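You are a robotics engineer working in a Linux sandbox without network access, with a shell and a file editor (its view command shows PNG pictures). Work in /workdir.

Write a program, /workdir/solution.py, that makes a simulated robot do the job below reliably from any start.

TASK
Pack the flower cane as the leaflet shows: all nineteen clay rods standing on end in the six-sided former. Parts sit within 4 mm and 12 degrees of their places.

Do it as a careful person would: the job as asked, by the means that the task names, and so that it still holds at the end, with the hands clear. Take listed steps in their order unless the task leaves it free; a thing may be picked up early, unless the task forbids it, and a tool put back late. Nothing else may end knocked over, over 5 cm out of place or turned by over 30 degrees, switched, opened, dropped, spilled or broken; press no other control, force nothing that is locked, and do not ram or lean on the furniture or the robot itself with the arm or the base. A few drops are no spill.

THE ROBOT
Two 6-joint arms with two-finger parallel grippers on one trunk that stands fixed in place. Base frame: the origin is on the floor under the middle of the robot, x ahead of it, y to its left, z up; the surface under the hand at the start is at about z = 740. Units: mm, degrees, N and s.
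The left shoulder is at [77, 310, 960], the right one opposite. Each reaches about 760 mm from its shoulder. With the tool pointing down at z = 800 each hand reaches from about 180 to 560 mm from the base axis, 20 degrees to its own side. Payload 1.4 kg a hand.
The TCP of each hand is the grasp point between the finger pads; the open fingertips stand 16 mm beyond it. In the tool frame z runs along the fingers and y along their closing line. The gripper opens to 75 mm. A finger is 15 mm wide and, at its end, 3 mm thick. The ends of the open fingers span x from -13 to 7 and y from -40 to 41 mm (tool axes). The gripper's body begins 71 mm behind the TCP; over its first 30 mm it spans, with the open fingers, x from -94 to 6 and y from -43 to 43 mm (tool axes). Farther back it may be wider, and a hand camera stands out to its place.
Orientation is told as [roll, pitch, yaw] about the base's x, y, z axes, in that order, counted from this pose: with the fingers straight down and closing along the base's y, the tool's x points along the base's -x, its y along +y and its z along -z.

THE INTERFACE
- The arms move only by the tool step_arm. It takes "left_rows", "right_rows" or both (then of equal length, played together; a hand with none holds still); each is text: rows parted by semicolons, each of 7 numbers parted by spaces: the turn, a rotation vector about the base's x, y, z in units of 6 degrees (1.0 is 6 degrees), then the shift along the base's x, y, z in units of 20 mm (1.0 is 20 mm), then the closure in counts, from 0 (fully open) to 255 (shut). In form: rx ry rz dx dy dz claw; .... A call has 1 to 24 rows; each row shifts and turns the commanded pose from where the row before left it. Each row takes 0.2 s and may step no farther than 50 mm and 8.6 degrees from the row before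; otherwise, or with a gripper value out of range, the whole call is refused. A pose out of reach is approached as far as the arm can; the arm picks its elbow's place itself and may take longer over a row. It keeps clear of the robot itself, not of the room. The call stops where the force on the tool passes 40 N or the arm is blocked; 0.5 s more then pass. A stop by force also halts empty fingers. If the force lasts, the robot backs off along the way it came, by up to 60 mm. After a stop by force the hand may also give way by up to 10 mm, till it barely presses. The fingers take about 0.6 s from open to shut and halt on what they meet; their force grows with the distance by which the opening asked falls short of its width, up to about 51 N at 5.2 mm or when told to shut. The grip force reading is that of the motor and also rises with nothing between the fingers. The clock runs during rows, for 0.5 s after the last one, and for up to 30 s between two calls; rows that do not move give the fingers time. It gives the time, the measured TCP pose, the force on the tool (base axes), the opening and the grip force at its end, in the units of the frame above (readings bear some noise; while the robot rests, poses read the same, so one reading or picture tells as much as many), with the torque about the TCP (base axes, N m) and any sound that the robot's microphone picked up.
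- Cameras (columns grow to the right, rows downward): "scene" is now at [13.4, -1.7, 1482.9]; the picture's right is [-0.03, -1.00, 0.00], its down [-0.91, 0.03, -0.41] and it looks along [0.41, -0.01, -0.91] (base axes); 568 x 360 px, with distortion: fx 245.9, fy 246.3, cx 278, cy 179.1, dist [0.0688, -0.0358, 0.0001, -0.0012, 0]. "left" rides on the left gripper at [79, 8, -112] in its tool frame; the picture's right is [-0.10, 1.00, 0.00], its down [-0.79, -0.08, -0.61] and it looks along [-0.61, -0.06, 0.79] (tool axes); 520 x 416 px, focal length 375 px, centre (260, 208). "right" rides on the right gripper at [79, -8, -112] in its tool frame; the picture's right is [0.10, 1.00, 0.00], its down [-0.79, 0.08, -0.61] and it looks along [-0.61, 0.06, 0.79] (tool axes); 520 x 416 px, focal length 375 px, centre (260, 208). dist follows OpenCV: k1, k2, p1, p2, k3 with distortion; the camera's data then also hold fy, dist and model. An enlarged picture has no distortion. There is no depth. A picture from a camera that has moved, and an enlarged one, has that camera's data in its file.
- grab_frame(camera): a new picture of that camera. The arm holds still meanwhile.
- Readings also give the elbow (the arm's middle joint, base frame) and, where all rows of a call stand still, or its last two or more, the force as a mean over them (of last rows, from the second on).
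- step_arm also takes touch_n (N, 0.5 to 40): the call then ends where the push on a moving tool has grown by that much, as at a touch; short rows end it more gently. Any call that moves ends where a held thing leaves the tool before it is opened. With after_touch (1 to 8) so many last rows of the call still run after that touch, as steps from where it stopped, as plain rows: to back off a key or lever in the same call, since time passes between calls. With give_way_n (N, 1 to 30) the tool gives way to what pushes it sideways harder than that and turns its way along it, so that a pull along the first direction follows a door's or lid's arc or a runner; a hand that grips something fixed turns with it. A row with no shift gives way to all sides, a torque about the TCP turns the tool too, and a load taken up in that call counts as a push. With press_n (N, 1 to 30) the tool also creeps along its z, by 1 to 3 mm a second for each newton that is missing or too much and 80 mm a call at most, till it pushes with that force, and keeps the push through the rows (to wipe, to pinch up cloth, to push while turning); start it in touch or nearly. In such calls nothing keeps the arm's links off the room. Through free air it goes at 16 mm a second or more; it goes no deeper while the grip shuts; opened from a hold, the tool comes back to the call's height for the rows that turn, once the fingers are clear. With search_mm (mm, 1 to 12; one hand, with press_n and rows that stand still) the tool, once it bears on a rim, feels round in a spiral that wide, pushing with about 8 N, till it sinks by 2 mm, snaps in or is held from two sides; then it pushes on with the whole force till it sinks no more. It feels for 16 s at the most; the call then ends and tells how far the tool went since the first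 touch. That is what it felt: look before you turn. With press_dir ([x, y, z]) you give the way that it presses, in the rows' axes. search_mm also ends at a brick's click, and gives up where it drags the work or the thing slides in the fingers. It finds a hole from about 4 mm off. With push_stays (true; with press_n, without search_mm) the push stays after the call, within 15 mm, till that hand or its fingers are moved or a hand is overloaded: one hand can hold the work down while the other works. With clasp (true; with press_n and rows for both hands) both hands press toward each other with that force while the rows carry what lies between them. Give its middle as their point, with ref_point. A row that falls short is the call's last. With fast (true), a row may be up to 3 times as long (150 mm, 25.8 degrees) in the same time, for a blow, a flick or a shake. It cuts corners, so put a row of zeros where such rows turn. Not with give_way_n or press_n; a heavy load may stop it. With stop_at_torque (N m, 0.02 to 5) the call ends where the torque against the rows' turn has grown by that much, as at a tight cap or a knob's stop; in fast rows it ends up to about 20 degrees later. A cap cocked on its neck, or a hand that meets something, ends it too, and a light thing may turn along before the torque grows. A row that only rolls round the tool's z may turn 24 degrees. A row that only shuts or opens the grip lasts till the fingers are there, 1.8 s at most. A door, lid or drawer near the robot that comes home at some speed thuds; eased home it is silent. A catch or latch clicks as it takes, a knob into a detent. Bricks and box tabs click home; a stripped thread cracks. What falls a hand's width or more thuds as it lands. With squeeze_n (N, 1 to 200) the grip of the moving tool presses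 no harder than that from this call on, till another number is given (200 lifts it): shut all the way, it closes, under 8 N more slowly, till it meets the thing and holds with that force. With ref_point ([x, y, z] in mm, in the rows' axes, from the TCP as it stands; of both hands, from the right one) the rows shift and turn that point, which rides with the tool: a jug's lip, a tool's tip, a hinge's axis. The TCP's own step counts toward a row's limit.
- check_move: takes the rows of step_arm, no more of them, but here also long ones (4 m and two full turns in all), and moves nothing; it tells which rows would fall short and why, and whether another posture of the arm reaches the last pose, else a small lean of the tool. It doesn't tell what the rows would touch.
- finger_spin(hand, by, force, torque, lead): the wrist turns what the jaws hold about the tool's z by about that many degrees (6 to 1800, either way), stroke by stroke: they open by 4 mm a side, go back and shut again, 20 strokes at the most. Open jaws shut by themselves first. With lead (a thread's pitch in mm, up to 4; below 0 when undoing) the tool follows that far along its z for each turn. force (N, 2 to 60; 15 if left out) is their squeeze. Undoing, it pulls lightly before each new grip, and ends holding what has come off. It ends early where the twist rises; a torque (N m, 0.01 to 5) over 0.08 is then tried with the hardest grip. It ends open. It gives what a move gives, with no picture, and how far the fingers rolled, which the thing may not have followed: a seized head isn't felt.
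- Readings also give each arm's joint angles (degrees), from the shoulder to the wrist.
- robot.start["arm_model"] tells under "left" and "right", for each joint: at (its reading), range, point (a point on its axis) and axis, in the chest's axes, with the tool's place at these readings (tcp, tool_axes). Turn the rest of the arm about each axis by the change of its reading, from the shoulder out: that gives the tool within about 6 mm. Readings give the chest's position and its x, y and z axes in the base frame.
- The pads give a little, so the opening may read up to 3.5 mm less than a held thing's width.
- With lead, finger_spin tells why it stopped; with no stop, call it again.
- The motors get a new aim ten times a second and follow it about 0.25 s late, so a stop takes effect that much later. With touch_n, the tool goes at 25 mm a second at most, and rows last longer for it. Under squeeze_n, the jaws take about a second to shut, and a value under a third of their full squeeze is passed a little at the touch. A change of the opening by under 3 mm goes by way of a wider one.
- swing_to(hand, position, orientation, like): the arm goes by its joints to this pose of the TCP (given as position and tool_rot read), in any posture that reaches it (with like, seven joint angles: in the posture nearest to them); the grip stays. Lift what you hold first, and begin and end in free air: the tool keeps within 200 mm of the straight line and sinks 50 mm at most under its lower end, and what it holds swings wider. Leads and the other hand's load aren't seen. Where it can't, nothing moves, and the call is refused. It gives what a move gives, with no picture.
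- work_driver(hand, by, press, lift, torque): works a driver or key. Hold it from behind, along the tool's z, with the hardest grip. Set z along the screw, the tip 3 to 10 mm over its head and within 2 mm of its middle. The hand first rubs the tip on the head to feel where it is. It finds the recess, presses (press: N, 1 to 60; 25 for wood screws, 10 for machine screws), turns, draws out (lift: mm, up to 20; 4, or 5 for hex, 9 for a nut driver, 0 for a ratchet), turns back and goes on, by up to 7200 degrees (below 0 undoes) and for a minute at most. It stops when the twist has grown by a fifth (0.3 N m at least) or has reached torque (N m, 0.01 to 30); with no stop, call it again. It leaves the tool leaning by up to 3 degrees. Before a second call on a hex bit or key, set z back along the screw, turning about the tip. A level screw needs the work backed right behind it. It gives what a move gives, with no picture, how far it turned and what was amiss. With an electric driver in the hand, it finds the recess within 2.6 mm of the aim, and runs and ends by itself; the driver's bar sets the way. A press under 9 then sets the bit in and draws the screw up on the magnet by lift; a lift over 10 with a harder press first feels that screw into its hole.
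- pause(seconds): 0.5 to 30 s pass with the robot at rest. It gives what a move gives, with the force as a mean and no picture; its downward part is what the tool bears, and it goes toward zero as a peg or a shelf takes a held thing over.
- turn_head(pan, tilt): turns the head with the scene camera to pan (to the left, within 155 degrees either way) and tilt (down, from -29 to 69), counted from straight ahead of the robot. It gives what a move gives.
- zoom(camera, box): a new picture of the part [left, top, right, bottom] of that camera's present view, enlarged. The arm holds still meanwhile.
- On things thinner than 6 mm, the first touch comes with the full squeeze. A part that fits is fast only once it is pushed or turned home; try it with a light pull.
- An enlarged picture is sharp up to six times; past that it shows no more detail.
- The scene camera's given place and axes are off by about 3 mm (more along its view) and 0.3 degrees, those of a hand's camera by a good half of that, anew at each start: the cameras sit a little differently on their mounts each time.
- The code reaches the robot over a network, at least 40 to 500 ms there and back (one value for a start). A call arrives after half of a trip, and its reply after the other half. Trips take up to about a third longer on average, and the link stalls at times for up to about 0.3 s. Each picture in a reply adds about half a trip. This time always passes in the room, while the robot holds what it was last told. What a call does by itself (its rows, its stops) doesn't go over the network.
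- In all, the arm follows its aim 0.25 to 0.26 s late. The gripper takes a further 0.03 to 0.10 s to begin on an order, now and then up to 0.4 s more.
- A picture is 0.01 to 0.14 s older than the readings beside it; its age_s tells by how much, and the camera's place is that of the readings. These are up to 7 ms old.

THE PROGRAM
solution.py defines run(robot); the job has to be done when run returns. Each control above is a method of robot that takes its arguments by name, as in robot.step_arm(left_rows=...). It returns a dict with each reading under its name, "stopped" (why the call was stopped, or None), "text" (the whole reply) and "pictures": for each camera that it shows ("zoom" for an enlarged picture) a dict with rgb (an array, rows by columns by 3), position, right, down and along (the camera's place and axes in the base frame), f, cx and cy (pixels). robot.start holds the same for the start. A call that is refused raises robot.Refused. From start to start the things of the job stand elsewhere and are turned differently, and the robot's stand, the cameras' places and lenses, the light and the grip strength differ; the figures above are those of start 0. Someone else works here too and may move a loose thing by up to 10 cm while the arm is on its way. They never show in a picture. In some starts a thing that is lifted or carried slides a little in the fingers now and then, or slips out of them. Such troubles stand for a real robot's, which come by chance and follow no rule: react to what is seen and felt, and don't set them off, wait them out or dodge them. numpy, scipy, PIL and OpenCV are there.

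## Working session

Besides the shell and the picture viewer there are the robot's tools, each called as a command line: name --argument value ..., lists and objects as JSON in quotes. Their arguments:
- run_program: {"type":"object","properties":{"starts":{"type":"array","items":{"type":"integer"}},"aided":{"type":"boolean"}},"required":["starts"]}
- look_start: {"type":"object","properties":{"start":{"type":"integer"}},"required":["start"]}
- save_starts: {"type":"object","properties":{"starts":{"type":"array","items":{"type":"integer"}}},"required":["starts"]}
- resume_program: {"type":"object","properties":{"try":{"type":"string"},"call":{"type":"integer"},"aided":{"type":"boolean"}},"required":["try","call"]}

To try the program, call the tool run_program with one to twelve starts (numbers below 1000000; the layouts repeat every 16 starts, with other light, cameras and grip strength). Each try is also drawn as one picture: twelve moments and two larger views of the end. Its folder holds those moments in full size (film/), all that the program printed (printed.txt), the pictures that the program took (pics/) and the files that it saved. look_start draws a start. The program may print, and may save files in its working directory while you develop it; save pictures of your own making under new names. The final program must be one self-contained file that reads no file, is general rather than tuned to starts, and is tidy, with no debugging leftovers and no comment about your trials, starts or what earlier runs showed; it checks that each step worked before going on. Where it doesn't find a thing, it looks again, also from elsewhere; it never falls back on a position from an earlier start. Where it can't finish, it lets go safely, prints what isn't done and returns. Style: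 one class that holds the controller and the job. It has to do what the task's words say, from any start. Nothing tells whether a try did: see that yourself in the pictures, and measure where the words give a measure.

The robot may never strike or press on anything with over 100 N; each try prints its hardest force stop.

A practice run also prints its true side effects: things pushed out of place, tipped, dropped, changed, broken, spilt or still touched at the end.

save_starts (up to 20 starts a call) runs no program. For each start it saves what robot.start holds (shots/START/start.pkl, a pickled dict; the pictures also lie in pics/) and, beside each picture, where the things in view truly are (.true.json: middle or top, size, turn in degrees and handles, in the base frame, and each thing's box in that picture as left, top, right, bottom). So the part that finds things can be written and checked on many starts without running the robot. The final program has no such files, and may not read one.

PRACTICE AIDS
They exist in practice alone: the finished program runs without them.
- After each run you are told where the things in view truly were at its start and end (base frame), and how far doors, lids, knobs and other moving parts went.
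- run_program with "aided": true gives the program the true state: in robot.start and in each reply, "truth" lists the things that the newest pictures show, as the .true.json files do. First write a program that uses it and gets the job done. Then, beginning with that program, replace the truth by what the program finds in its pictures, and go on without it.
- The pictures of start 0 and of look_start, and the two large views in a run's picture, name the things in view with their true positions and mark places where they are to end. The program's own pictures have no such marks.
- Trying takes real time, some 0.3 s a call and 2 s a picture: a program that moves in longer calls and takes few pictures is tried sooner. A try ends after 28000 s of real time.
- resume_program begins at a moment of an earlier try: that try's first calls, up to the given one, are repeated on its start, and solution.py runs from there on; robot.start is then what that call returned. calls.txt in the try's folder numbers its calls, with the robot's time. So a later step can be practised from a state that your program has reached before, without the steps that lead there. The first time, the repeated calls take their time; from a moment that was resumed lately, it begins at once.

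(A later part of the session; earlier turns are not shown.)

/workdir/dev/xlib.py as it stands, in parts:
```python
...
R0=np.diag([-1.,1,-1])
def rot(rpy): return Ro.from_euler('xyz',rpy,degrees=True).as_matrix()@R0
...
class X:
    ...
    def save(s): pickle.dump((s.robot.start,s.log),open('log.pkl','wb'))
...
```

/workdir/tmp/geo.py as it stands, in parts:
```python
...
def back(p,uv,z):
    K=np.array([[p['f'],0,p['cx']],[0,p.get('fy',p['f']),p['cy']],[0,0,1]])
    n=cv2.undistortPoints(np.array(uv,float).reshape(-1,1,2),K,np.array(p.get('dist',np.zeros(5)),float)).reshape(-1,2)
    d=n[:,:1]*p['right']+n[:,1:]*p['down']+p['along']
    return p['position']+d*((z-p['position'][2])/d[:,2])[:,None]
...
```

View /workdir/tmp/a.png

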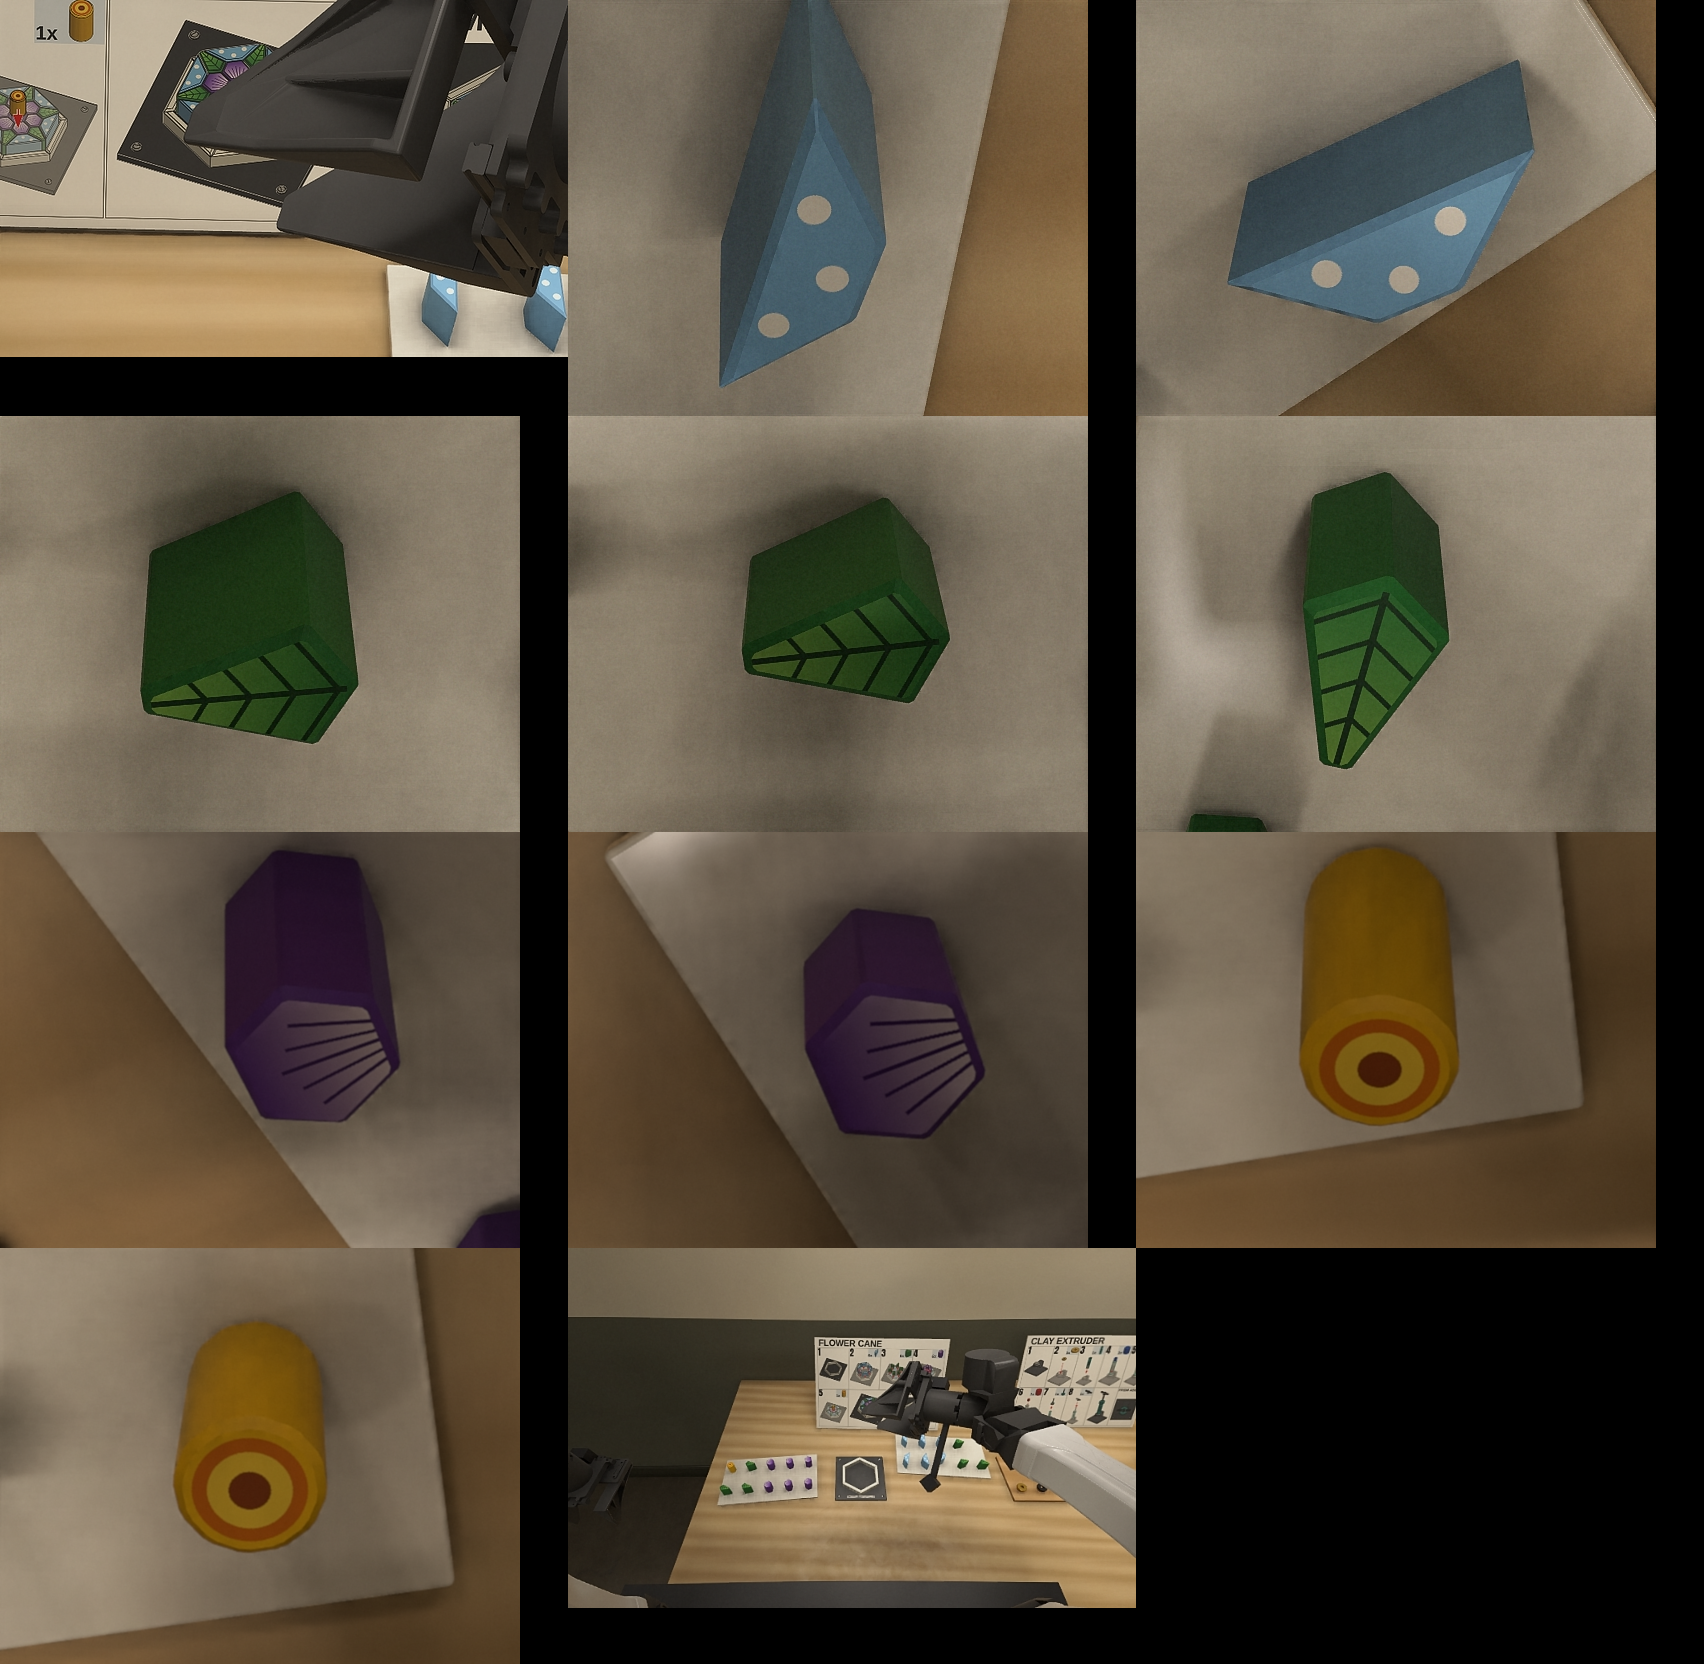

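```bash
cd /workdir; cat > tmp/kin0.py <<'E'
import pickle,numpy as np,sys
from scipy.spatial.transform import Rotation as Ro
from scipy.optimize import least_squares
sys.path.insert(0,'dev')
from xlib import rot
np.set_printoptions(precision=2,suppress=True,linewidth=200)
IDX=[0,1,3,4,5,6]
def zero_model(m):
    at=np.array(m['at'])[IDX];pt=np.array(m['point'])[IDX];ax=np.array(m['axis'])[IDX]
    return at,pt,ax/np.linalg.norm(ax,axis=1)[:,None],np.array(m['tcp']),np.array(m['tool_axes']).T
def fk(M,q,full=False):
    at,pt,ax,tcp,T=M
    R=np.eye(3);t=np.zeros(3);P=[];A=[]
    for i in range(6):
        P.append(R@pt[i]+t);A.append(R@ax[i])
        Ri=Ro.from_rotvec(ax[i]*np.radians(q[i]-at[i])).as_matrix()
        t=t+R@(pt[i]-Ri@pt[i]);R=R@Ri
    if full: return R@tcp+t,R@T,np.array(P),np.array(A)
    return R@tcp+t,R@T
if __name__=='__main__':
  for s in (0,5,10):
    st=pickle.load(open(f'shots/{s}/start.pkl','rb'))
    for h in('left','right'):
        M=zero_model(st['arm_model'][h])
        p,R,P,A=fk(M,[0,0,90,90,90,0],True)
        print(s,h,p,R.ravel());print(P.ravel());print(A.ravel()*100)
  for f in ('004_start10','006_start10'):
    st,log=pickle.load(open(f'runs/{f}/log.pkl','rb'))
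    for n,k,r,c in log:
        if n!='step_arm':continue
        h='left' if 'left_rows' in k else 'right'
        M=zero_model(st['arm_model'][h])
        q=np.array(r[h+'_joint angles'])[IDX]
        p,R=fk(M,q)
        print(h,p+r['chest position']-r[h+'_position'],np.degrees(Ro.from_matrix(R@rot(r[h+'_tool_rot']).T).as_rotvec()),r['chest position'])
E
python3 tmp/kin0.py
```

```text
0 left [281.03 299.99  83.7 ] [-1.  0. -0.  0.  1. -0.  0. -0. -1.]
[ 60.   300.   -40.9   79.98 300.02   0.    79.98 299.99 264.   325.03 299.92 324.01 364.51 299.97 249.98 324.95 299.98 214.71]
[   0.      0.   -100.      0.    100.      0.      0.    100.     -0.      0.    100.     -0.    100.     -0.     -0.      0.01    0.01  100.  ]
0 right [ 280.98 -300.05   83.65] [-1. -0. -0. -0.  1.  0.  0.  0. -1.]
[  60.   -300.    -40.9    80.02 -299.97    0.     80.07 -299.98  264.01  325.   -299.98  323.98  364.51 -299.95  249.94  324.97 -300.01  214.67]
[   0.      0.    100.     -0.    100.      0.     -0.    100.     -0.     -0.    100.     -0.   -100.     -0.      0.01   -0.01    0.01 -100.  ]
5 left [281.01 300.04  83.73] [-1. -0. -0. -0.  1.  0.  0.  0. -1.]
[ 60.   300.   -40.9   79.94 299.97   0.    79.96 299.99 263.97 325.02 300.04 323.98 364.48 300.05 249.96 325.   300.03 214.67]
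[   0.      0.   -100.     -0.01  100.      0.     -0.01  100.     -0.     -0.01  100.     -0.    100.      0.01   -0.01    0.01   -0.    100.  ]
5 right [ 280.96 -299.99   83.7 ] [-1. -0. -0. -0.  1. -0.  0. -0. -1.]
[  60.   -300.    -40.9    79.97 -299.93    0.     79.98 -299.94  264.01  325.01 -299.96  324.01  364.49 -299.96  249.95  325.03 -300.02  214.71]
[   0.      0.    100.     -0.01  100.      0.     -0.01  100.     -0.     -0.01  100.     -0.   -100.     -0.01    0.01   -0.01   -0.   -100.  ]
10 left [281.01 300.01  83.67] [-1.  0. -0. -0.  1.  0.  0. -0. -1.]
[ 60.   300.   -40.9   79.97 299.96   0.    79.99 299.98 264.   324.98 299.94 324.03 364.46 299.96 250.03 324.97 300.03 214.72]
[   0.      0.   -100.      0.01  100.      0.      0.01  100.      0.      0.01  100.     -0.    100.     -0.01   -0.01    0.     -0.    100.  ]
10 right [ 280.98 -300.     83.74] [-1.  0.  0.  0.  1.  0. -0. -0. -1.]
[  60.   -300.    -40.9    79.98 -300.02    0.     79.97 -299.97  264.04  324.98 -299.98  323.98  364.49 -300.02  250.04  325.02 -299.97  214.67]
[   0.      0.    100.      0.01  100.      0.      0.01  100.      0.      0.01  100.     -0.   -100.      0.01   -0.      0.01    0.   -100.  ]
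right [0.01 0.19 0.11] [ 0.04 -0.05 -0.05] [-0.0, 0.0, 960.0]
right [-0.16  0.13  0.25] [-0.01  0.01  0.09] [-0.0, 0.0, 960.0]
right [0.04 0.12 0.26] [ 0.08 -0.06 -0.01] [-0.0, 0.0, 960.0]
right [-0.2   0.02 -0.06] [-0.02  0.11 -0.01] [-0.0, 0.0, 960.0]
right [ 0.04 -0.03 -0.15] [ 0.04  0.03 -0.01] [-0.0, 0.0, 960.0]
right [ 0.21  0.55 -0.  ] [ 0.09 -0.05 -0.01] [-0.0, 0.0, 960.0]
right [ 0.21 -0.2   0.46] [ 0.09 -0.05 -0.11] [-0.0, 0.0, 960.0]
right [-0.32  0.15  0.42] [ 0.04  0.03 -0.01] [-0.0, 0.0, 960.0]
right [0.43 0.08 0.35] [ 0.09 -0.05 -0.01] [-0.0, 0.0, 960.0]
right [ 0.03 -0.15 -0.27] [-0.01  0.   -0.01] [-0.0, 0.0, 960.0]
right [ 0.21 -0.02  0.29] [ 0.02 -0.09 -0.11] [-0.0, 0.0, 960.0]
right [ 0.11 -0.46  0.24] [ 0.01  0.02 -0.01] [-0.0, 0.0, 960.0]
right [ 0.25  0.11 -0.35] [ 0.01  0.02 -0.01] [-0.0, 0.0, 960.0]
right [-0.16  0.03  0.4 ] [-0.04 -0.06 -0.03] [-0.0, 0.0, 960.0]
right [0.13 0.09 0.37] [ 0.02 -0.   -0.07] [-0.0, 0.0, 960.0]
right [-0.19  0.13 -0.04] [ 0.06 -0.01 -0.01] [-0.1, 0.0, 960.0]
left [0.01 0.43 0.18] [-0.04  0.01  0.05] [-0.0, 0.0, 960.0]
right [-0.29 -0.54 -0.46] [-0.04  0.07 -0.05] [-0.0, 0.0, 960.0]
right [-0.07  0.21  0.4 ] [-0.04 -0.01 -0.04] [-0.0, 0.0, 960.0]
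right [ 0.03 -0.12  0.14] [ 0.04 -0.01 -0.04] [-0.0, 0.0, 960.0]
right [0.32 0.57 0.24] [ 0.06 -0.06  0.06] [0.1, 0.0, 960.0]
right [ 0.02 -0.16  0.65] [-0.04 -0.04  0.01] [-0.0, 0.0, 960.0]
right [ 0.1  -0.15  0.26] [ 0.07  0.01 -0.01] [-0.0, -0.1, 960.0]
right [-0.12 -0.18  0.39] [-0.01 -0.06  0.02] [-0.0, 0.0, 960.0]
right [-0.23 -0.1   0.1 ] [ 0.09  0.   -0.1 ] [-0.0, 0.0, 960.0]
right [-0.06 -0.09 -0.17] [0.03 0.   0.02] [-0.1, 0.0, 960.0]
left [ 0.2  -0.49 -0.15] [-0.03 -0.06 -0.01] [-0.0, -0.1, 960.0]
left [ 0.6   0.13 -0.17] [ 0.02 -0.03  0.03] [-0.0, 0.0, 960.0]
left [ 0.01 -0.02  0.16] [-0.07  0.01 -0.08] [-0.0, 0.1, 960.0]
left [-0.09  0.06 -0.03] [-0.01  0.1   0.05] [-0.0, 0.0, 960.0]
```

```bash
cd /workdir; cat > dev/kin.py <<'E'
BASE={'left':np.array([60.,300,960]),'right':np.array([60.,-300,960])}
def Rx(a): c,s=math.cos(a),math.sin(a); return np.array([[1,0,0],[0,c,-s],[0,s,c]])
def Ry(a): c,s=math.cos(a),math.sin(a); return np.array([[c,0,s],[0,1,0],[-s,0,c]])
def Rz(a): c,s=math.cos(a),math.sin(a); return np.array([[c,-s,0],[s,c,0],[0,0,1]])
def fk(h,q,full=False):
    t=np.radians(q); R1=Rz(t[0]); p1=BASE[h]; p2=p1+R1@[20,0,0]
    R2=R1@Ry(t[1]); p3=p2+R2@[0,0,264]; R3=R2@Ry(t[2]); p4=p3+R3@[245,0,60]
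    R4=R3@Ry(t[3]); w=p4+R4@[0,0,-74]; R5=R4@Rx(t[4]); R=R5@Rz(t[5])@R0
    p=w+R@[44,0,166.3]
    if not full: return p,R
    P=np.array([p1,p2,p3,p4,w,w]);A=np.array([[0,0,1],R1[:,1],R1[:,1],R1[:,1],R4[:,0],R5[:,2]])
    return p,R,P,A
def jac(h,q):
    p,R,P,A=fk(h,q,True); return np.vstack([np.cross(A,p-P).T,A.T])
def ik(h,p,R):
    w=p-R@[44,0,166.3]-BASE[h]; t1=math.atan2(w[1],w[0]); M=Rz(-t1)@R@R0
    t5=-math.asin(M[1,2]); a=math.atan2(M[0,2],M[2,2]); t6=math.atan2(M[1,0],M[1,1])
    r=math.hypot(w[0],w[1])-20+74*math.sin(a); z=w[2]+74*math.cos(a)
    L=math.hypot(245,60); c=(r*r+z*z-264**2-L*L)/(2*264*L)
    if abs(c)>1: return None
    b=math.acos(c); t2=math.atan2(r,z)-math.atan2(L*math.sin(b),264+L*math.cos(b)); t3=b-math.atan2(245,60)
    return np.degrees([t1,t2,t3,a-t2-t3,t5,t6])
def joints(h,r):
    j=r[h+'_joint angles']; s=1 if h=='right' else -1
    return np.array([s*j[0],j[1],j[3]-90,j[4]-90,-s*(j[5]-90),-s*j[6]])
E
cat > tmp/k1.py <<'E'
import sys
exec(open('dev/xlib.py').read());exec(open('dev/kin.py').read())
np.set_printoptions(precision=2,suppress=True,linewidth=200,floatmode='fixed',sign=' ')
for f in sys.argv[1:]:
    st,log=pickle.load(open(f'runs/{f}/log.pkl','rb'))
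    h='right'
    for n,k,r,c in log:
        if n not in('step_arm','pause'):continue
        if n=='step_arm': h='left' if 'left_rows' in k else 'right'
        qj=joints(h,r); q=ik(h,np.array(r[h+'_position']),rot(r[h+'_tool_rot'])); qc=ik(h,*c[h])
        W=np.r_[np.array(r[h+'_force'])/1000,r[h+'_ft_torque']]
        print(h[0],n[:5],'q',q,'c-q',qc-q,'tau',-jac(h,q).T@W)
E
python3 tmp/k1.py 005_start10 006_start10
```

```text
r step_ q [ 12.63  19.69   9.03 -56.52  -5.54 -10.01] c-q [-0.18  1.27 -1.05 -1.84 -0.65 -0.82] tau [ 0.32 -0.33 -1.08 -0.80  0.12 -0.08]
r pause q [ 12.66  19.62   9.12 -57.10  -5.80 -10.25] c-q [-0.21  1.34 -1.14 -1.25 -0.38 -0.58] tau [ 0.17 -0.14 -0.82 -0.67  0.03 -0.11]
r pause q [ 12.66  19.64   9.07 -57.07  -5.80 -10.25] c-q [-0.21  1.33 -1.10 -1.28 -0.39 -0.58] tau [ 0.25 -0.36 -0.73 -0.47  0.05 -0.10]
r pause q [ 12.67  19.66   9.04 -57.06  -5.81 -10.26] c-q [-0.22  1.30 -1.06 -1.29 -0.38 -0.57] tau [-0.04 -0.28 -0.92 -0.70  0.00 -0.07]
r pause q [ 12.67  19.70   8.97 -57.03  -5.80 -10.25] c-q [-0.21  1.26 -0.99 -1.33 -0.38 -0.58] tau [ 0.10 -0.40 -0.88 -0.60  0.01 -0.09]
r step_ q [ 32.78  57.16 -41.65 -19.06  -0.85  -4.07] c-q [ 0.27  1.97 -2.55  4.13  0.85  1.03] tau [-0.27 -0.59 -1.23 -1.15 -0.07  0.07]
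r pause q [ 33.00  57.46 -42.42 -16.11  -0.56  -3.40] c-q [ 0.04  1.68 -1.78  1.18  0.56  0.36] tau [-0.09 -0.87 -1.50 -1.26  0.01  0.02]
r pause q [ 33.00  57.49 -42.50 -16.06  -0.56  -3.40] c-q [ 0.05  1.64 -1.70  1.13  0.56  0.35] tau [-0.36 -0.70 -1.45 -1.34 -0.06  0.06]
r pause q [ 33.00  57.54 -42.60 -16.01  -0.56  -3.40] c-q [ 0.05  1.59 -1.60  1.08  0.56  0.35] tau [-0.19 -0.61 -1.39 -1.33 -0.05  0.03]
r pause q [ 33.00  57.38 -42.31 -16.24  -0.57  -3.40] c-q [ 0.04  1.75 -1.89  1.31  0.57  0.35] tau [ 0.26 -1.14 -1.50 -1.09  0.12 -0.02]
r step_ q [ 33.00  57.41 -42.37 -16.21  -0.57  -3.39] c-q [ 0.05  1.72 -1.83  1.28  0.57  0.35] tau [ 0.16 -0.77 -1.54 -1.41  0.02  0.05]
r pause q [ 33.00  57.46 -42.47 -16.16  -0.57  -3.40] c-q [ 0.05  1.67 -1.73  1.23  0.57  0.35] tau [ 0.06 -0.41 -1.20 -1.22  0.01  0.04]
r pause q [ 33.00  57.46 -42.47 -16.16  -0.57  -3.40] c-q [ 0.05  1.67 -1.73  1.23  0.57  0.35] tau [-0.25 -0.61 -1.25 -1.15 -0.07  0.04]
r step_ q [ 33.03  58.02 -38.83 -20.66  -0.59  -3.42] c-q [ 0.02  1.95 -0.14 -0.35  0.59  0.38] tau [-0.39  0.75  0.27 -0.20 -0.13  0.04]
r pause q [ 33.05  58.07 -38.87 -20.87  -0.60  -3.45] c-q [-0.01  1.90 -0.10 -0.14  0.60  0.41] tau [-0.04  0.36  0.21  0.01 -0.00  0.01]
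r pause q [ 33.06  58.05 -38.78 -20.93  -0.60  -3.46] c-q [-0.01  1.92 -0.18 -0.07  0.60  0.41] tau [ 0.20 -0.01  0.09  0.10  0.08  0.04]
r pause q [ 33.05  58.16 -38.95 -20.78  -0.60  -3.45] c-q [-0.01  1.82 -0.02 -0.23  0.60  0.41] tau [-0.43  0.71  0.31 -0.11 -0.11  0.03]
r pause q [ 33.06  58.11 -38.82 -20.86  -0.59  -3.36] c-q [-0.01  1.86 -0.15 -0.14  0.59  0.31] tau [-0.06  0.49 -0.08 -0.44 -0.02  0.00]
r step_ q [ 33.06  58.16 -38.91 -20.82  -0.59  -3.36] c-q [-0.02  1.81 -0.05 -0.19  0.59  0.31] tau [-0.02  0.46  0.29  0.03  0.00  0.05]
r step_ q [ 33.07  58.14 -38.82 -20.88  -0.59  -3.37] c-q [-0.02  1.83 -0.14 -0.12  0.59  0.32] tau [-0.02  0.71  0.31 -0.12 -0.01  0.08]
r step_ q [ 33.05  58.23 -38.92 -20.78  -0.59  -3.35] c-q [-0.01  1.74 -0.05 -0.22  0.59  0.31] tau [-0.07  0.29  0.01 -0.20 -0.04  0.05]
r pause q [ 33.05  58.28 -38.87 -20.78  -0.58  -3.35] c-q [-0.00  1.70 -0.10 -0.23  0.58  0.30] tau [-0.21  0.00 -0.14 -0.17 -0.04  0.07]
r pause q [ 33.05  58.24 -38.73 -20.88  -0.58  -3.35] c-q [-0.00  1.74 -0.24 -0.13  0.58  0.30] tau [-0.18  0.11 -0.07 -0.19 -0.05  0.05]
r step_ q [ 33.06  58.24 -38.70 -21.01  -0.59  -3.36] c-q [-0.01  1.78 -0.13 -0.19  0.59  0.31] tau [ 0.23  0.40  0.45  0.27  0.11 -0.03]
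r step_ q [ 33.08  58.35 -38.75 -21.07  -0.59  -3.38] c-q [-0.04  1.71  0.07 -0.31  0.59  0.34] tau [-0.30 -0.06 -0.33 -0.39 -0.08  0.07]
r step_ q [ 33.06  58.43 -38.73 -21.27  -0.59  -3.36] c-q [-0.01  1.68  0.18 -0.30  0.59  0.31] tau [ 0.10  0.70  0.22 -0.22  0.04  0.04]
r step_ q [ 33.03  58.54 -38.82 -21.29  -0.49  -3.33] c-q [ 0.02  1.63  0.41 -0.46  0.49  0.28] tau [-0.60  0.23 -0.10 -0.30 -0.21  0.13]
r step_ q [ 33.07  58.52 -38.57 -21.53  -0.49  -3.37] c-q [-0.02  1.69  0.29 -0.40  0.49  0.32] tau [-0.19  0.57  0.25 -0.10 -0.04  0.02]
r step_ q [ 33.03  58.46 -38.10 -21.93  -0.49  -3.32] c-q [ 0.02  1.80 -0.05 -0.18  0.49  0.28] tau [-0.58  0.01  0.14  0.14 -0.21  0.06]
r step_ q [ 33.07  58.55 -38.08 -22.14  -0.50  -3.37] c-q [-0.02  1.77  0.06 -0.16  0.50  0.32] tau [ 0.19  0.47  0.11 -0.20  0.08  0.03]
r step_ q [ 33.08  58.82 -38.27 -22.13  -0.49  -3.38] c-q [-0.03  1.54  0.38 -0.35  0.49  0.33] tau [ 0.02 -0.13 -0.05 -0.01  0.04  0.01]
r step_ q [ 33.12  58.82 -38.14 -22.35  -0.50  -3.42] c-q [-0.08  1.60  0.38 -0.31  0.50  0.37] tau [ 0.09  0.56  0.38  0.09  0.07  0.03]
r step_ q [ 33.10  58.78 -37.83 -22.62  -0.50  -3.40] c-q [-0.05  1.70  0.20 -0.22  0.50  0.35] tau [ 0.39  0.59  0.35  0.01  0.16 -0.04]
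r step_ q [ 33.07  58.88 -37.71 -22.74  -0.49  -3.36] c-q [ 0.08  1.78 -0.28  0.07  0.49  0.22] tau [ 0.16  0.19 -0.14 -0.31  0.07  0.00]
r step_ q [ 33.14  59.02 -37.90 -22.60  -0.49  -3.34] c-q [ 0.09  1.83 -0.46  0.11  0.49  0.10] tau [ 0.03  0.35 -0.17 -0.47 -0.00  0.05]
r step_ q [ 33.21  59.04 -37.89 -22.63  -0.49  -3.41] c-q [ 0.12  2.01 -0.85  0.31  0.49  0.08] tau [ 0.07  0.41 -0.12 -0.45  0.03 -0.01]
r step_ q [ 33.28  59.54 -37.90 -22.61  -0.56  -3.38] c-q [ 0.15  1.70 -1.21  0.48  0.56 -0.05] tau [-0.01 -0.19 -0.68 -0.70  0.01  0.01]
r step_ q [ 33.26  59.73 -38.11 -22.49  -0.55  -3.36] c-q [ 0.26  1.71 -1.38  0.55  0.55 -0.16] tau [ 0.47 -0.37 -0.94 -0.91  0.18 -0.02]
r step_ q [ 33.28  59.72 -38.09 -22.50  -0.55  -3.38] c-q [ 0.34  1.91 -1.78  0.74  0.55 -0.24] tau [ 0.10 -0.55 -1.24 -1.15  0.05 -0.03]
r step_ q [ 33.36  60.00 -38.35 -22.42  -0.55  -3.46] c-q [ 0.36  1.84 -1.91  0.84  0.55 -0.26] tau [-0.37 -0.81 -1.44 -1.21 -0.09 -0.00]
r step_ q [ 33.40  60.24 -38.74 -22.57  -0.46  -3.40] c-q [ 0.41  1.81 -1.92  1.19  0.46 -0.41] tau [ 0.38 -0.41 -1.29 -1.31  0.16 -0.03]
r step_ q [ 33.50  60.61 -39.59 -22.20  -0.47  -3.50] c-q [ 0.40  1.64 -1.47  1.00  0.47 -0.40] tau [-0.11 -0.90 -1.61 -1.37  0.04 -0.06]
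r step_ q [ 33.64  60.78 -39.83 -22.02  -0.47  -3.44] c-q [ 0.36  1.68 -1.63  1.03  0.47 -0.56] tau [-0.06 -0.83 -1.36 -1.14  0.01 -0.03]
r step_ q [ 33.66  60.77 -39.81 -22.03  -0.47  -3.46] c-q [ 0.25  1.48 -1.25  0.84  0.47 -0.45] tau [ 0.47 -0.52 -1.17 -1.10  0.20 -0.07]
r step_ q [ 33.65  60.75 -39.77 -22.05  -0.47  -3.45] c-q [ 0.16  1.29 -0.88  0.67  0.47 -0.36] tau [ 0.40 -0.55 -0.83 -0.64  0.14 -0.04]
r step_ q [ 33.61  60.78 -39.80 -22.05  -0.47  -3.51] c-q [ 0.11  1.06 -0.47  0.48  0.47 -0.21] tau [-0.00 -0.29 -0.36 -0.25  0.04 -0.00]
r step_ q [ 33.52  60.70 -39.67 -22.21  -0.47  -3.42] c-q [ 0.10  0.93 -0.20  0.44  0.47 -0.20] tau [ 0.19  0.11  0.21  0.18  0.07  0.01]
r step_ q [ 33.50  60.82 -39.86 -22.03  -0.46  -3.40] c-q [ 0.02  0.62  0.37  0.09  0.46 -0.12] tau [ 0.02 -0.20 -0.33 -0.30  0.09 -0.05]
r step_ q [ 33.43  60.81 -39.86 -22.02  -0.47  -3.43] c-q [ 0.00  0.43  0.75 -0.11  0.47 -0.00] tau [-0.06  0.47  0.53  0.33  0.01 -0.01]
r step_ q [ 33.40  60.80 -39.82 -22.05  -0.46  -3.40] c-q [-0.07  0.24  1.09 -0.26  0.46  0.07] tau [-0.28  0.87  0.83  0.44 -0.09  0.08]
r step_ q [ 33.30  60.63 -39.13 -22.28  -0.45  -3.40] c-q [-0.06  0.22  0.77 -0.21  0.45  0.16] tau [-0.39  0.29  0.57  0.50 -0.10  0.02]
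r step_ q [ 33.33  60.70 -38.59 -22.18  -0.51  -3.43] c-q [-0.19 -0.04  0.59 -0.48  0.51  0.29] tau [-0.70  0.64  0.85  0.60 -0.24  0.09]
r step_ q [ 33.30  60.65 -38.20 -22.42  -0.50  -3.40] c-q [-0.25 -0.18  0.57 -0.42  0.50  0.35] tau [-0.51  0.39  0.75  0.65 -0.17  0.07]
r step_ q [  6.77  -5.60  17.61 -38.99   6.51  12.56] c-q [ 0.33 -0.62  0.53 -2.31 -0.11 -1.34] tau [ 0.06  0.27  0.89  0.55  0.11 -0.08]
r step_ q [ 17.44  -9.40  27.92 -84.32  39.90 -41.60] c-q [ 0.24 -1.16  1.41 -2.34  0.89 -1.64] tau [ 0.49  0.46  1.20  0.57  0.24  0.03]
r step_ q [  7.64  -6.80  17.22 -42.20   8.56   9.31] c-q [-0.54  0.59  0.93  0.90 -2.15  1.91] tau [ 0.03  0.60  0.81  0.32 -0.06  0.01]
r step_ q [ 12.75  42.79 -11.54 -47.38  -2.45 -10.81] c-q [ 0.40  1.95 -2.41  1.96 -0.93 -1.92] tau [ 0.31 -0.73 -1.23 -0.82  0.10 -0.12]
r pause q [ 12.76  43.07 -12.08 -46.48  -2.68 -11.72] c-q [ 0.39  1.67 -1.87  1.06 -0.70 -1.01] tau [-0.01 -0.31 -1.10 -0.88 -0.06 -0.05]
r step_ q [ 16.00  59.08 -41.11 -20.05  -0.15  31.09] c-q [ 0.16  1.76 -1.80  2.12  0.15  2.76] tau [ 0.14 -0.60 -1.27 -1.18  0.03  0.17]
r pause q [ 16.01  59.16 -41.29 -18.92  -0.15  33.28] c-q [ 0.14  1.68 -1.62  0.99  0.15  0.56] tau [ 0.52 -0.92 -1.59 -1.36  0.10  0.15]
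r step_ q [ -7.97  46.96 -15.58 -39.11   0.53   9.78] c-q [-0.25 -1.93  0.95 -1.20  0.90 -1.68] tau [ 0.33  0.35  1.23  1.02  0.09 -0.02]
r pause q [ -8.15  46.95 -15.55 -39.48   0.73   8.66] c-q [-0.08 -1.91  0.91 -0.82  0.69 -0.56] tau [ 0.22  0.11  1.05  0.97  0.13 -0.10]
r step_ q [ -7.68  70.93 -55.75  -5.02  -1.00   7.76] c-q [  0.27   8.61 -15.23  11.34  -0.92  -0.60] tau [ 0.08 -0.87 -1.20 -1.07 -0.03 -0.03]
r pause q [ -7.66  70.77 -55.75  -3.07  -1.23   7.69] c-q [  0.25   8.77 -15.23   9.39  -0.68  -0.53] tau [ 0.21 -0.82 -1.19 -1.08  0.04  0.01]
r step_ q [-12.44  52.14 -22.17 -28.39  -0.89 -54.17] c-q [-0.78 -0.92 -0.33 -0.32  0.89 -2.61] tau [ 0.20  0.73  1.39  1.04  0.03  0.09]
r pause q [-12.47  51.95 -21.76 -29.49  -0.94 -56.64] c-q [-0.74 -0.74 -0.74  0.78  0.94 -0.15] tau [-0.10 -0.27  0.38  0.53 -0.03  0.05]
r step_ q [-19.18   5.86  15.00 -23.98  -0.33  16.35] c-q [-0.22  0.86 -0.69  2.95  0.33  3.04] tau [-0.27  0.56  0.81  0.30 -0.13  0.02]
l step_ q [-27.37  37.89  -2.90 -44.61   0.30   6.47] c-q [-0.22  1.53 -1.94  0.12  1.02  0.99] tau [ 0.37 -0.37 -0.67 -0.45  0.07  0.05]
l pause q [-27.54  37.92  -2.98 -44.72   0.70   6.93] c-q [-0.04  1.50 -1.86  0.23  0.61  0.53] tau [ 0.08 -0.41 -1.13 -0.85  0.06  0.06]
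l step_ q [-27.54  67.99 -49.52  -3.46  -1.63   6.80] c-q [ 0.16  6.60 -9.21  7.44 -0.89  0.14] tau [-0.13 -0.34 -0.66 -0.62 -0.03  0.02]
l pause q [-27.53  68.22 -50.64  -2.87  -1.59   6.80] c-q [ 0.16  6.38 -8.09  6.85 -0.92  0.14] tau [ 0.15  0.70  0.22 -0.23  0.03 -0.01]
l step_ q [  5.09  40.81  -5.77 -44.96  -0.12  -4.13] c-q [-0.21  0.76 -2.77  1.97 -0.73 -0.68] tau [-0.44  0.18  0.94  0.78 -0.08  0.02]
l pause q [  5.28  40.82  -5.74 -45.98  -0.41  -4.70] c-q [-0.40  0.75 -2.80  2.99 -0.44 -0.12] tau [ 0.21  0.39  1.13  0.85  0.06 -0.04]
l step_ q [  4.88  62.58 -40.50 -13.58   0.31  -4.73] c-q [-0.50  5.72 -7.93  8.66  0.83  0.50] tau [-0.42 -0.50 -1.06 -0.96 -0.12  0.04]
l pause q [  4.79  63.08 -41.62 -10.67   0.50  -4.71] c-q [-0.41  5.22 -6.81  5.75  0.64  0.47] tau [-0.26 -0.04 -0.66 -0.80 -0.09  0.01]
```

```bash
cd /workdir; cat > tmp/t.py <<'E'
import pickle,numpy as np,sys
sys.path.insert(0,'tmp')
from geo import back
from PIL import Image
st,log=pickle.load(open('runs/005_start10/log.pkl','rb'))
Z=[r['pictures']['zoom'] for n,k,r,c in log if n=='zoom']
print([k for n,k,r,c in log if n=='zoom'])
for p in Z: print({k:v for k,v in p.items() if k!='rgb'})
p=Z[0]
print(back(p,[(146,67),(422,66),(445,315),(142,316)],746))
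print(back(p,[(168,83),(402,84),(420,295),(165,295)],747))
print(back(p,[(286,71),(391,119),(398,222),(294,277),(186,222),(186,119)],762))
Image.fromarray(p['rgb'][50:340,130:460]).resize((1320,1160),Image.BICUBIC).save('tmp/a.png')
E
python3 tmp/t.py; python3 -c "
from PIL import Image
Image.open('/workdir/runs/004_start10/pics/016_zoom.png').resize((1300,1040),Image.BICUBIC).save('/workdir/tmp/b.png')"
```

```text
[{'camera': 'scene', 'box': [244, 170, 338, 230]}, {'camera': 'scene', 'box': [186, 166, 280, 226]}, {'camera': 'scene', 'box': [134, 169, 228, 229]}, {'camera': 'scene', 'box': [300, 144, 394, 204]}, {'camera': 'scene', 'box': [351, 147, 445, 207]}, {'camera': 'right', 'box': [195, 130, 325, 234]}, {'camera': 'right', 'box': [216, 150, 304, 220]}]
{'position': array([  26.1,    0. , 1495.6]), 'right': array([ 7.e-04, -1.e+00,  0.e+00]), 'down': array([-8.196e-01, -6.000e-04, -5.730e-01]), 'along': array([ 5.730e-01,  4.000e-04, -8.196e-01]), 'f': 1687.4, 'cx': 206.5, 'cy': 54.4, 'age_s': 0.028}
{'position': array([  26.1,    0. , 1495.6]), 'right': array([ 7.e-04, -1.e+00,  0.e+00]), 'down': array([-8.196e-01, -6.000e-04, -5.730e-01]), 'along': array([ 5.730e-01,  4.000e-04, -8.196e-01]), 'f': 1685.2, 'cx': 550.4, 'cy': 78.2, 'age_s': 0.034}
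{'position': array([  26.1,    0. , 1495.6]), 'right': array([ 7.e-04, -1.e+00,  0.e+00]), 'down': array([-8.196e-01, -6.000e-04, -5.730e-01]), 'along': array([ 5.730e-01,  4.000e-04, -8.196e-01]), 'f': 1689.7, 'cx': 856.8, 'cy': 60.2, 'age_s': 0.041}
{'position': array([  26.1,    0. , 1495.6]), 'right': array([ 7.e-04, -1.e+00,  0.e+00]), 'down': array([-8.196e-01, -6.000e-04, -5.730e-01]), 'along': array([ 5.730e-01,  4.000e-04, -8.196e-01]), 'f': 1685.2, 'cx': -125.0, 'cy': 208.9, 'age_s': 0.023}
{'position': array([  26.1,    0. , 1495.6]), 'right': array([ 7.e-04, -1.e+00,  0.e+00]), 'down': array([-8.196e-01, -6.000e-04, -5.730e-01]), 'along': array([ 5.730e-01,  4.000e-04, -8.196e-01]), 'f': 1692.0, 'cx': -426.3, 'cy': 191.0, 'age_s': 0.03}
{'position': array([ 357.6, -225. ,  971.6]), 'right': array([-0.1018,  0.9935, -0.0502]), 'down': array([0.3924, 0.0864, 0.9158]), 'along': array([ 0.9142,  0.0735, -0.3987]), 'f': 1500.2, 'cx': 260.0, 'cy': 312.0, 'age_s': 0.035}
{'position': array([ 357.6, -225. ,  971.6]), 'right': array([-0.1017,  0.9935, -0.0502]), 'down': array([0.3923, 0.0864, 0.9158]), 'along': array([ 0.9142,  0.0735, -0.3986]), 'f': 2216.2, 'cx': 260.0, 'cy': 343.9, 'age_s': 0.031}
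[[ 541.84877063   32.9813405   746.        ]
 [ 542.60775788 -115.88475126  746.        ]
 [ 394.68771241 -116.41904127  746.        ]
 [ 394.04542028   31.79451747  746.        ]]
[[ 530.77944075   20.94749924  747.        ]
 [ 530.22219867 -104.18866388  747.        ]
 [ 405.02958423 -104.82833666  747.        ]
 [ 404.94172251   20.68840823  747.        ]]
[[528.33397964 -41.53188868 762.        ]
 [498.320128   -94.98707324 762.        ]
 [437.60727707 -94.69938048 762.        ]
 [407.09422077 -42.23172443 762.        ]
 [437.53367045  10.45293362 762.        ]
 [498.24599353  10.91930971 762.        ]]
```

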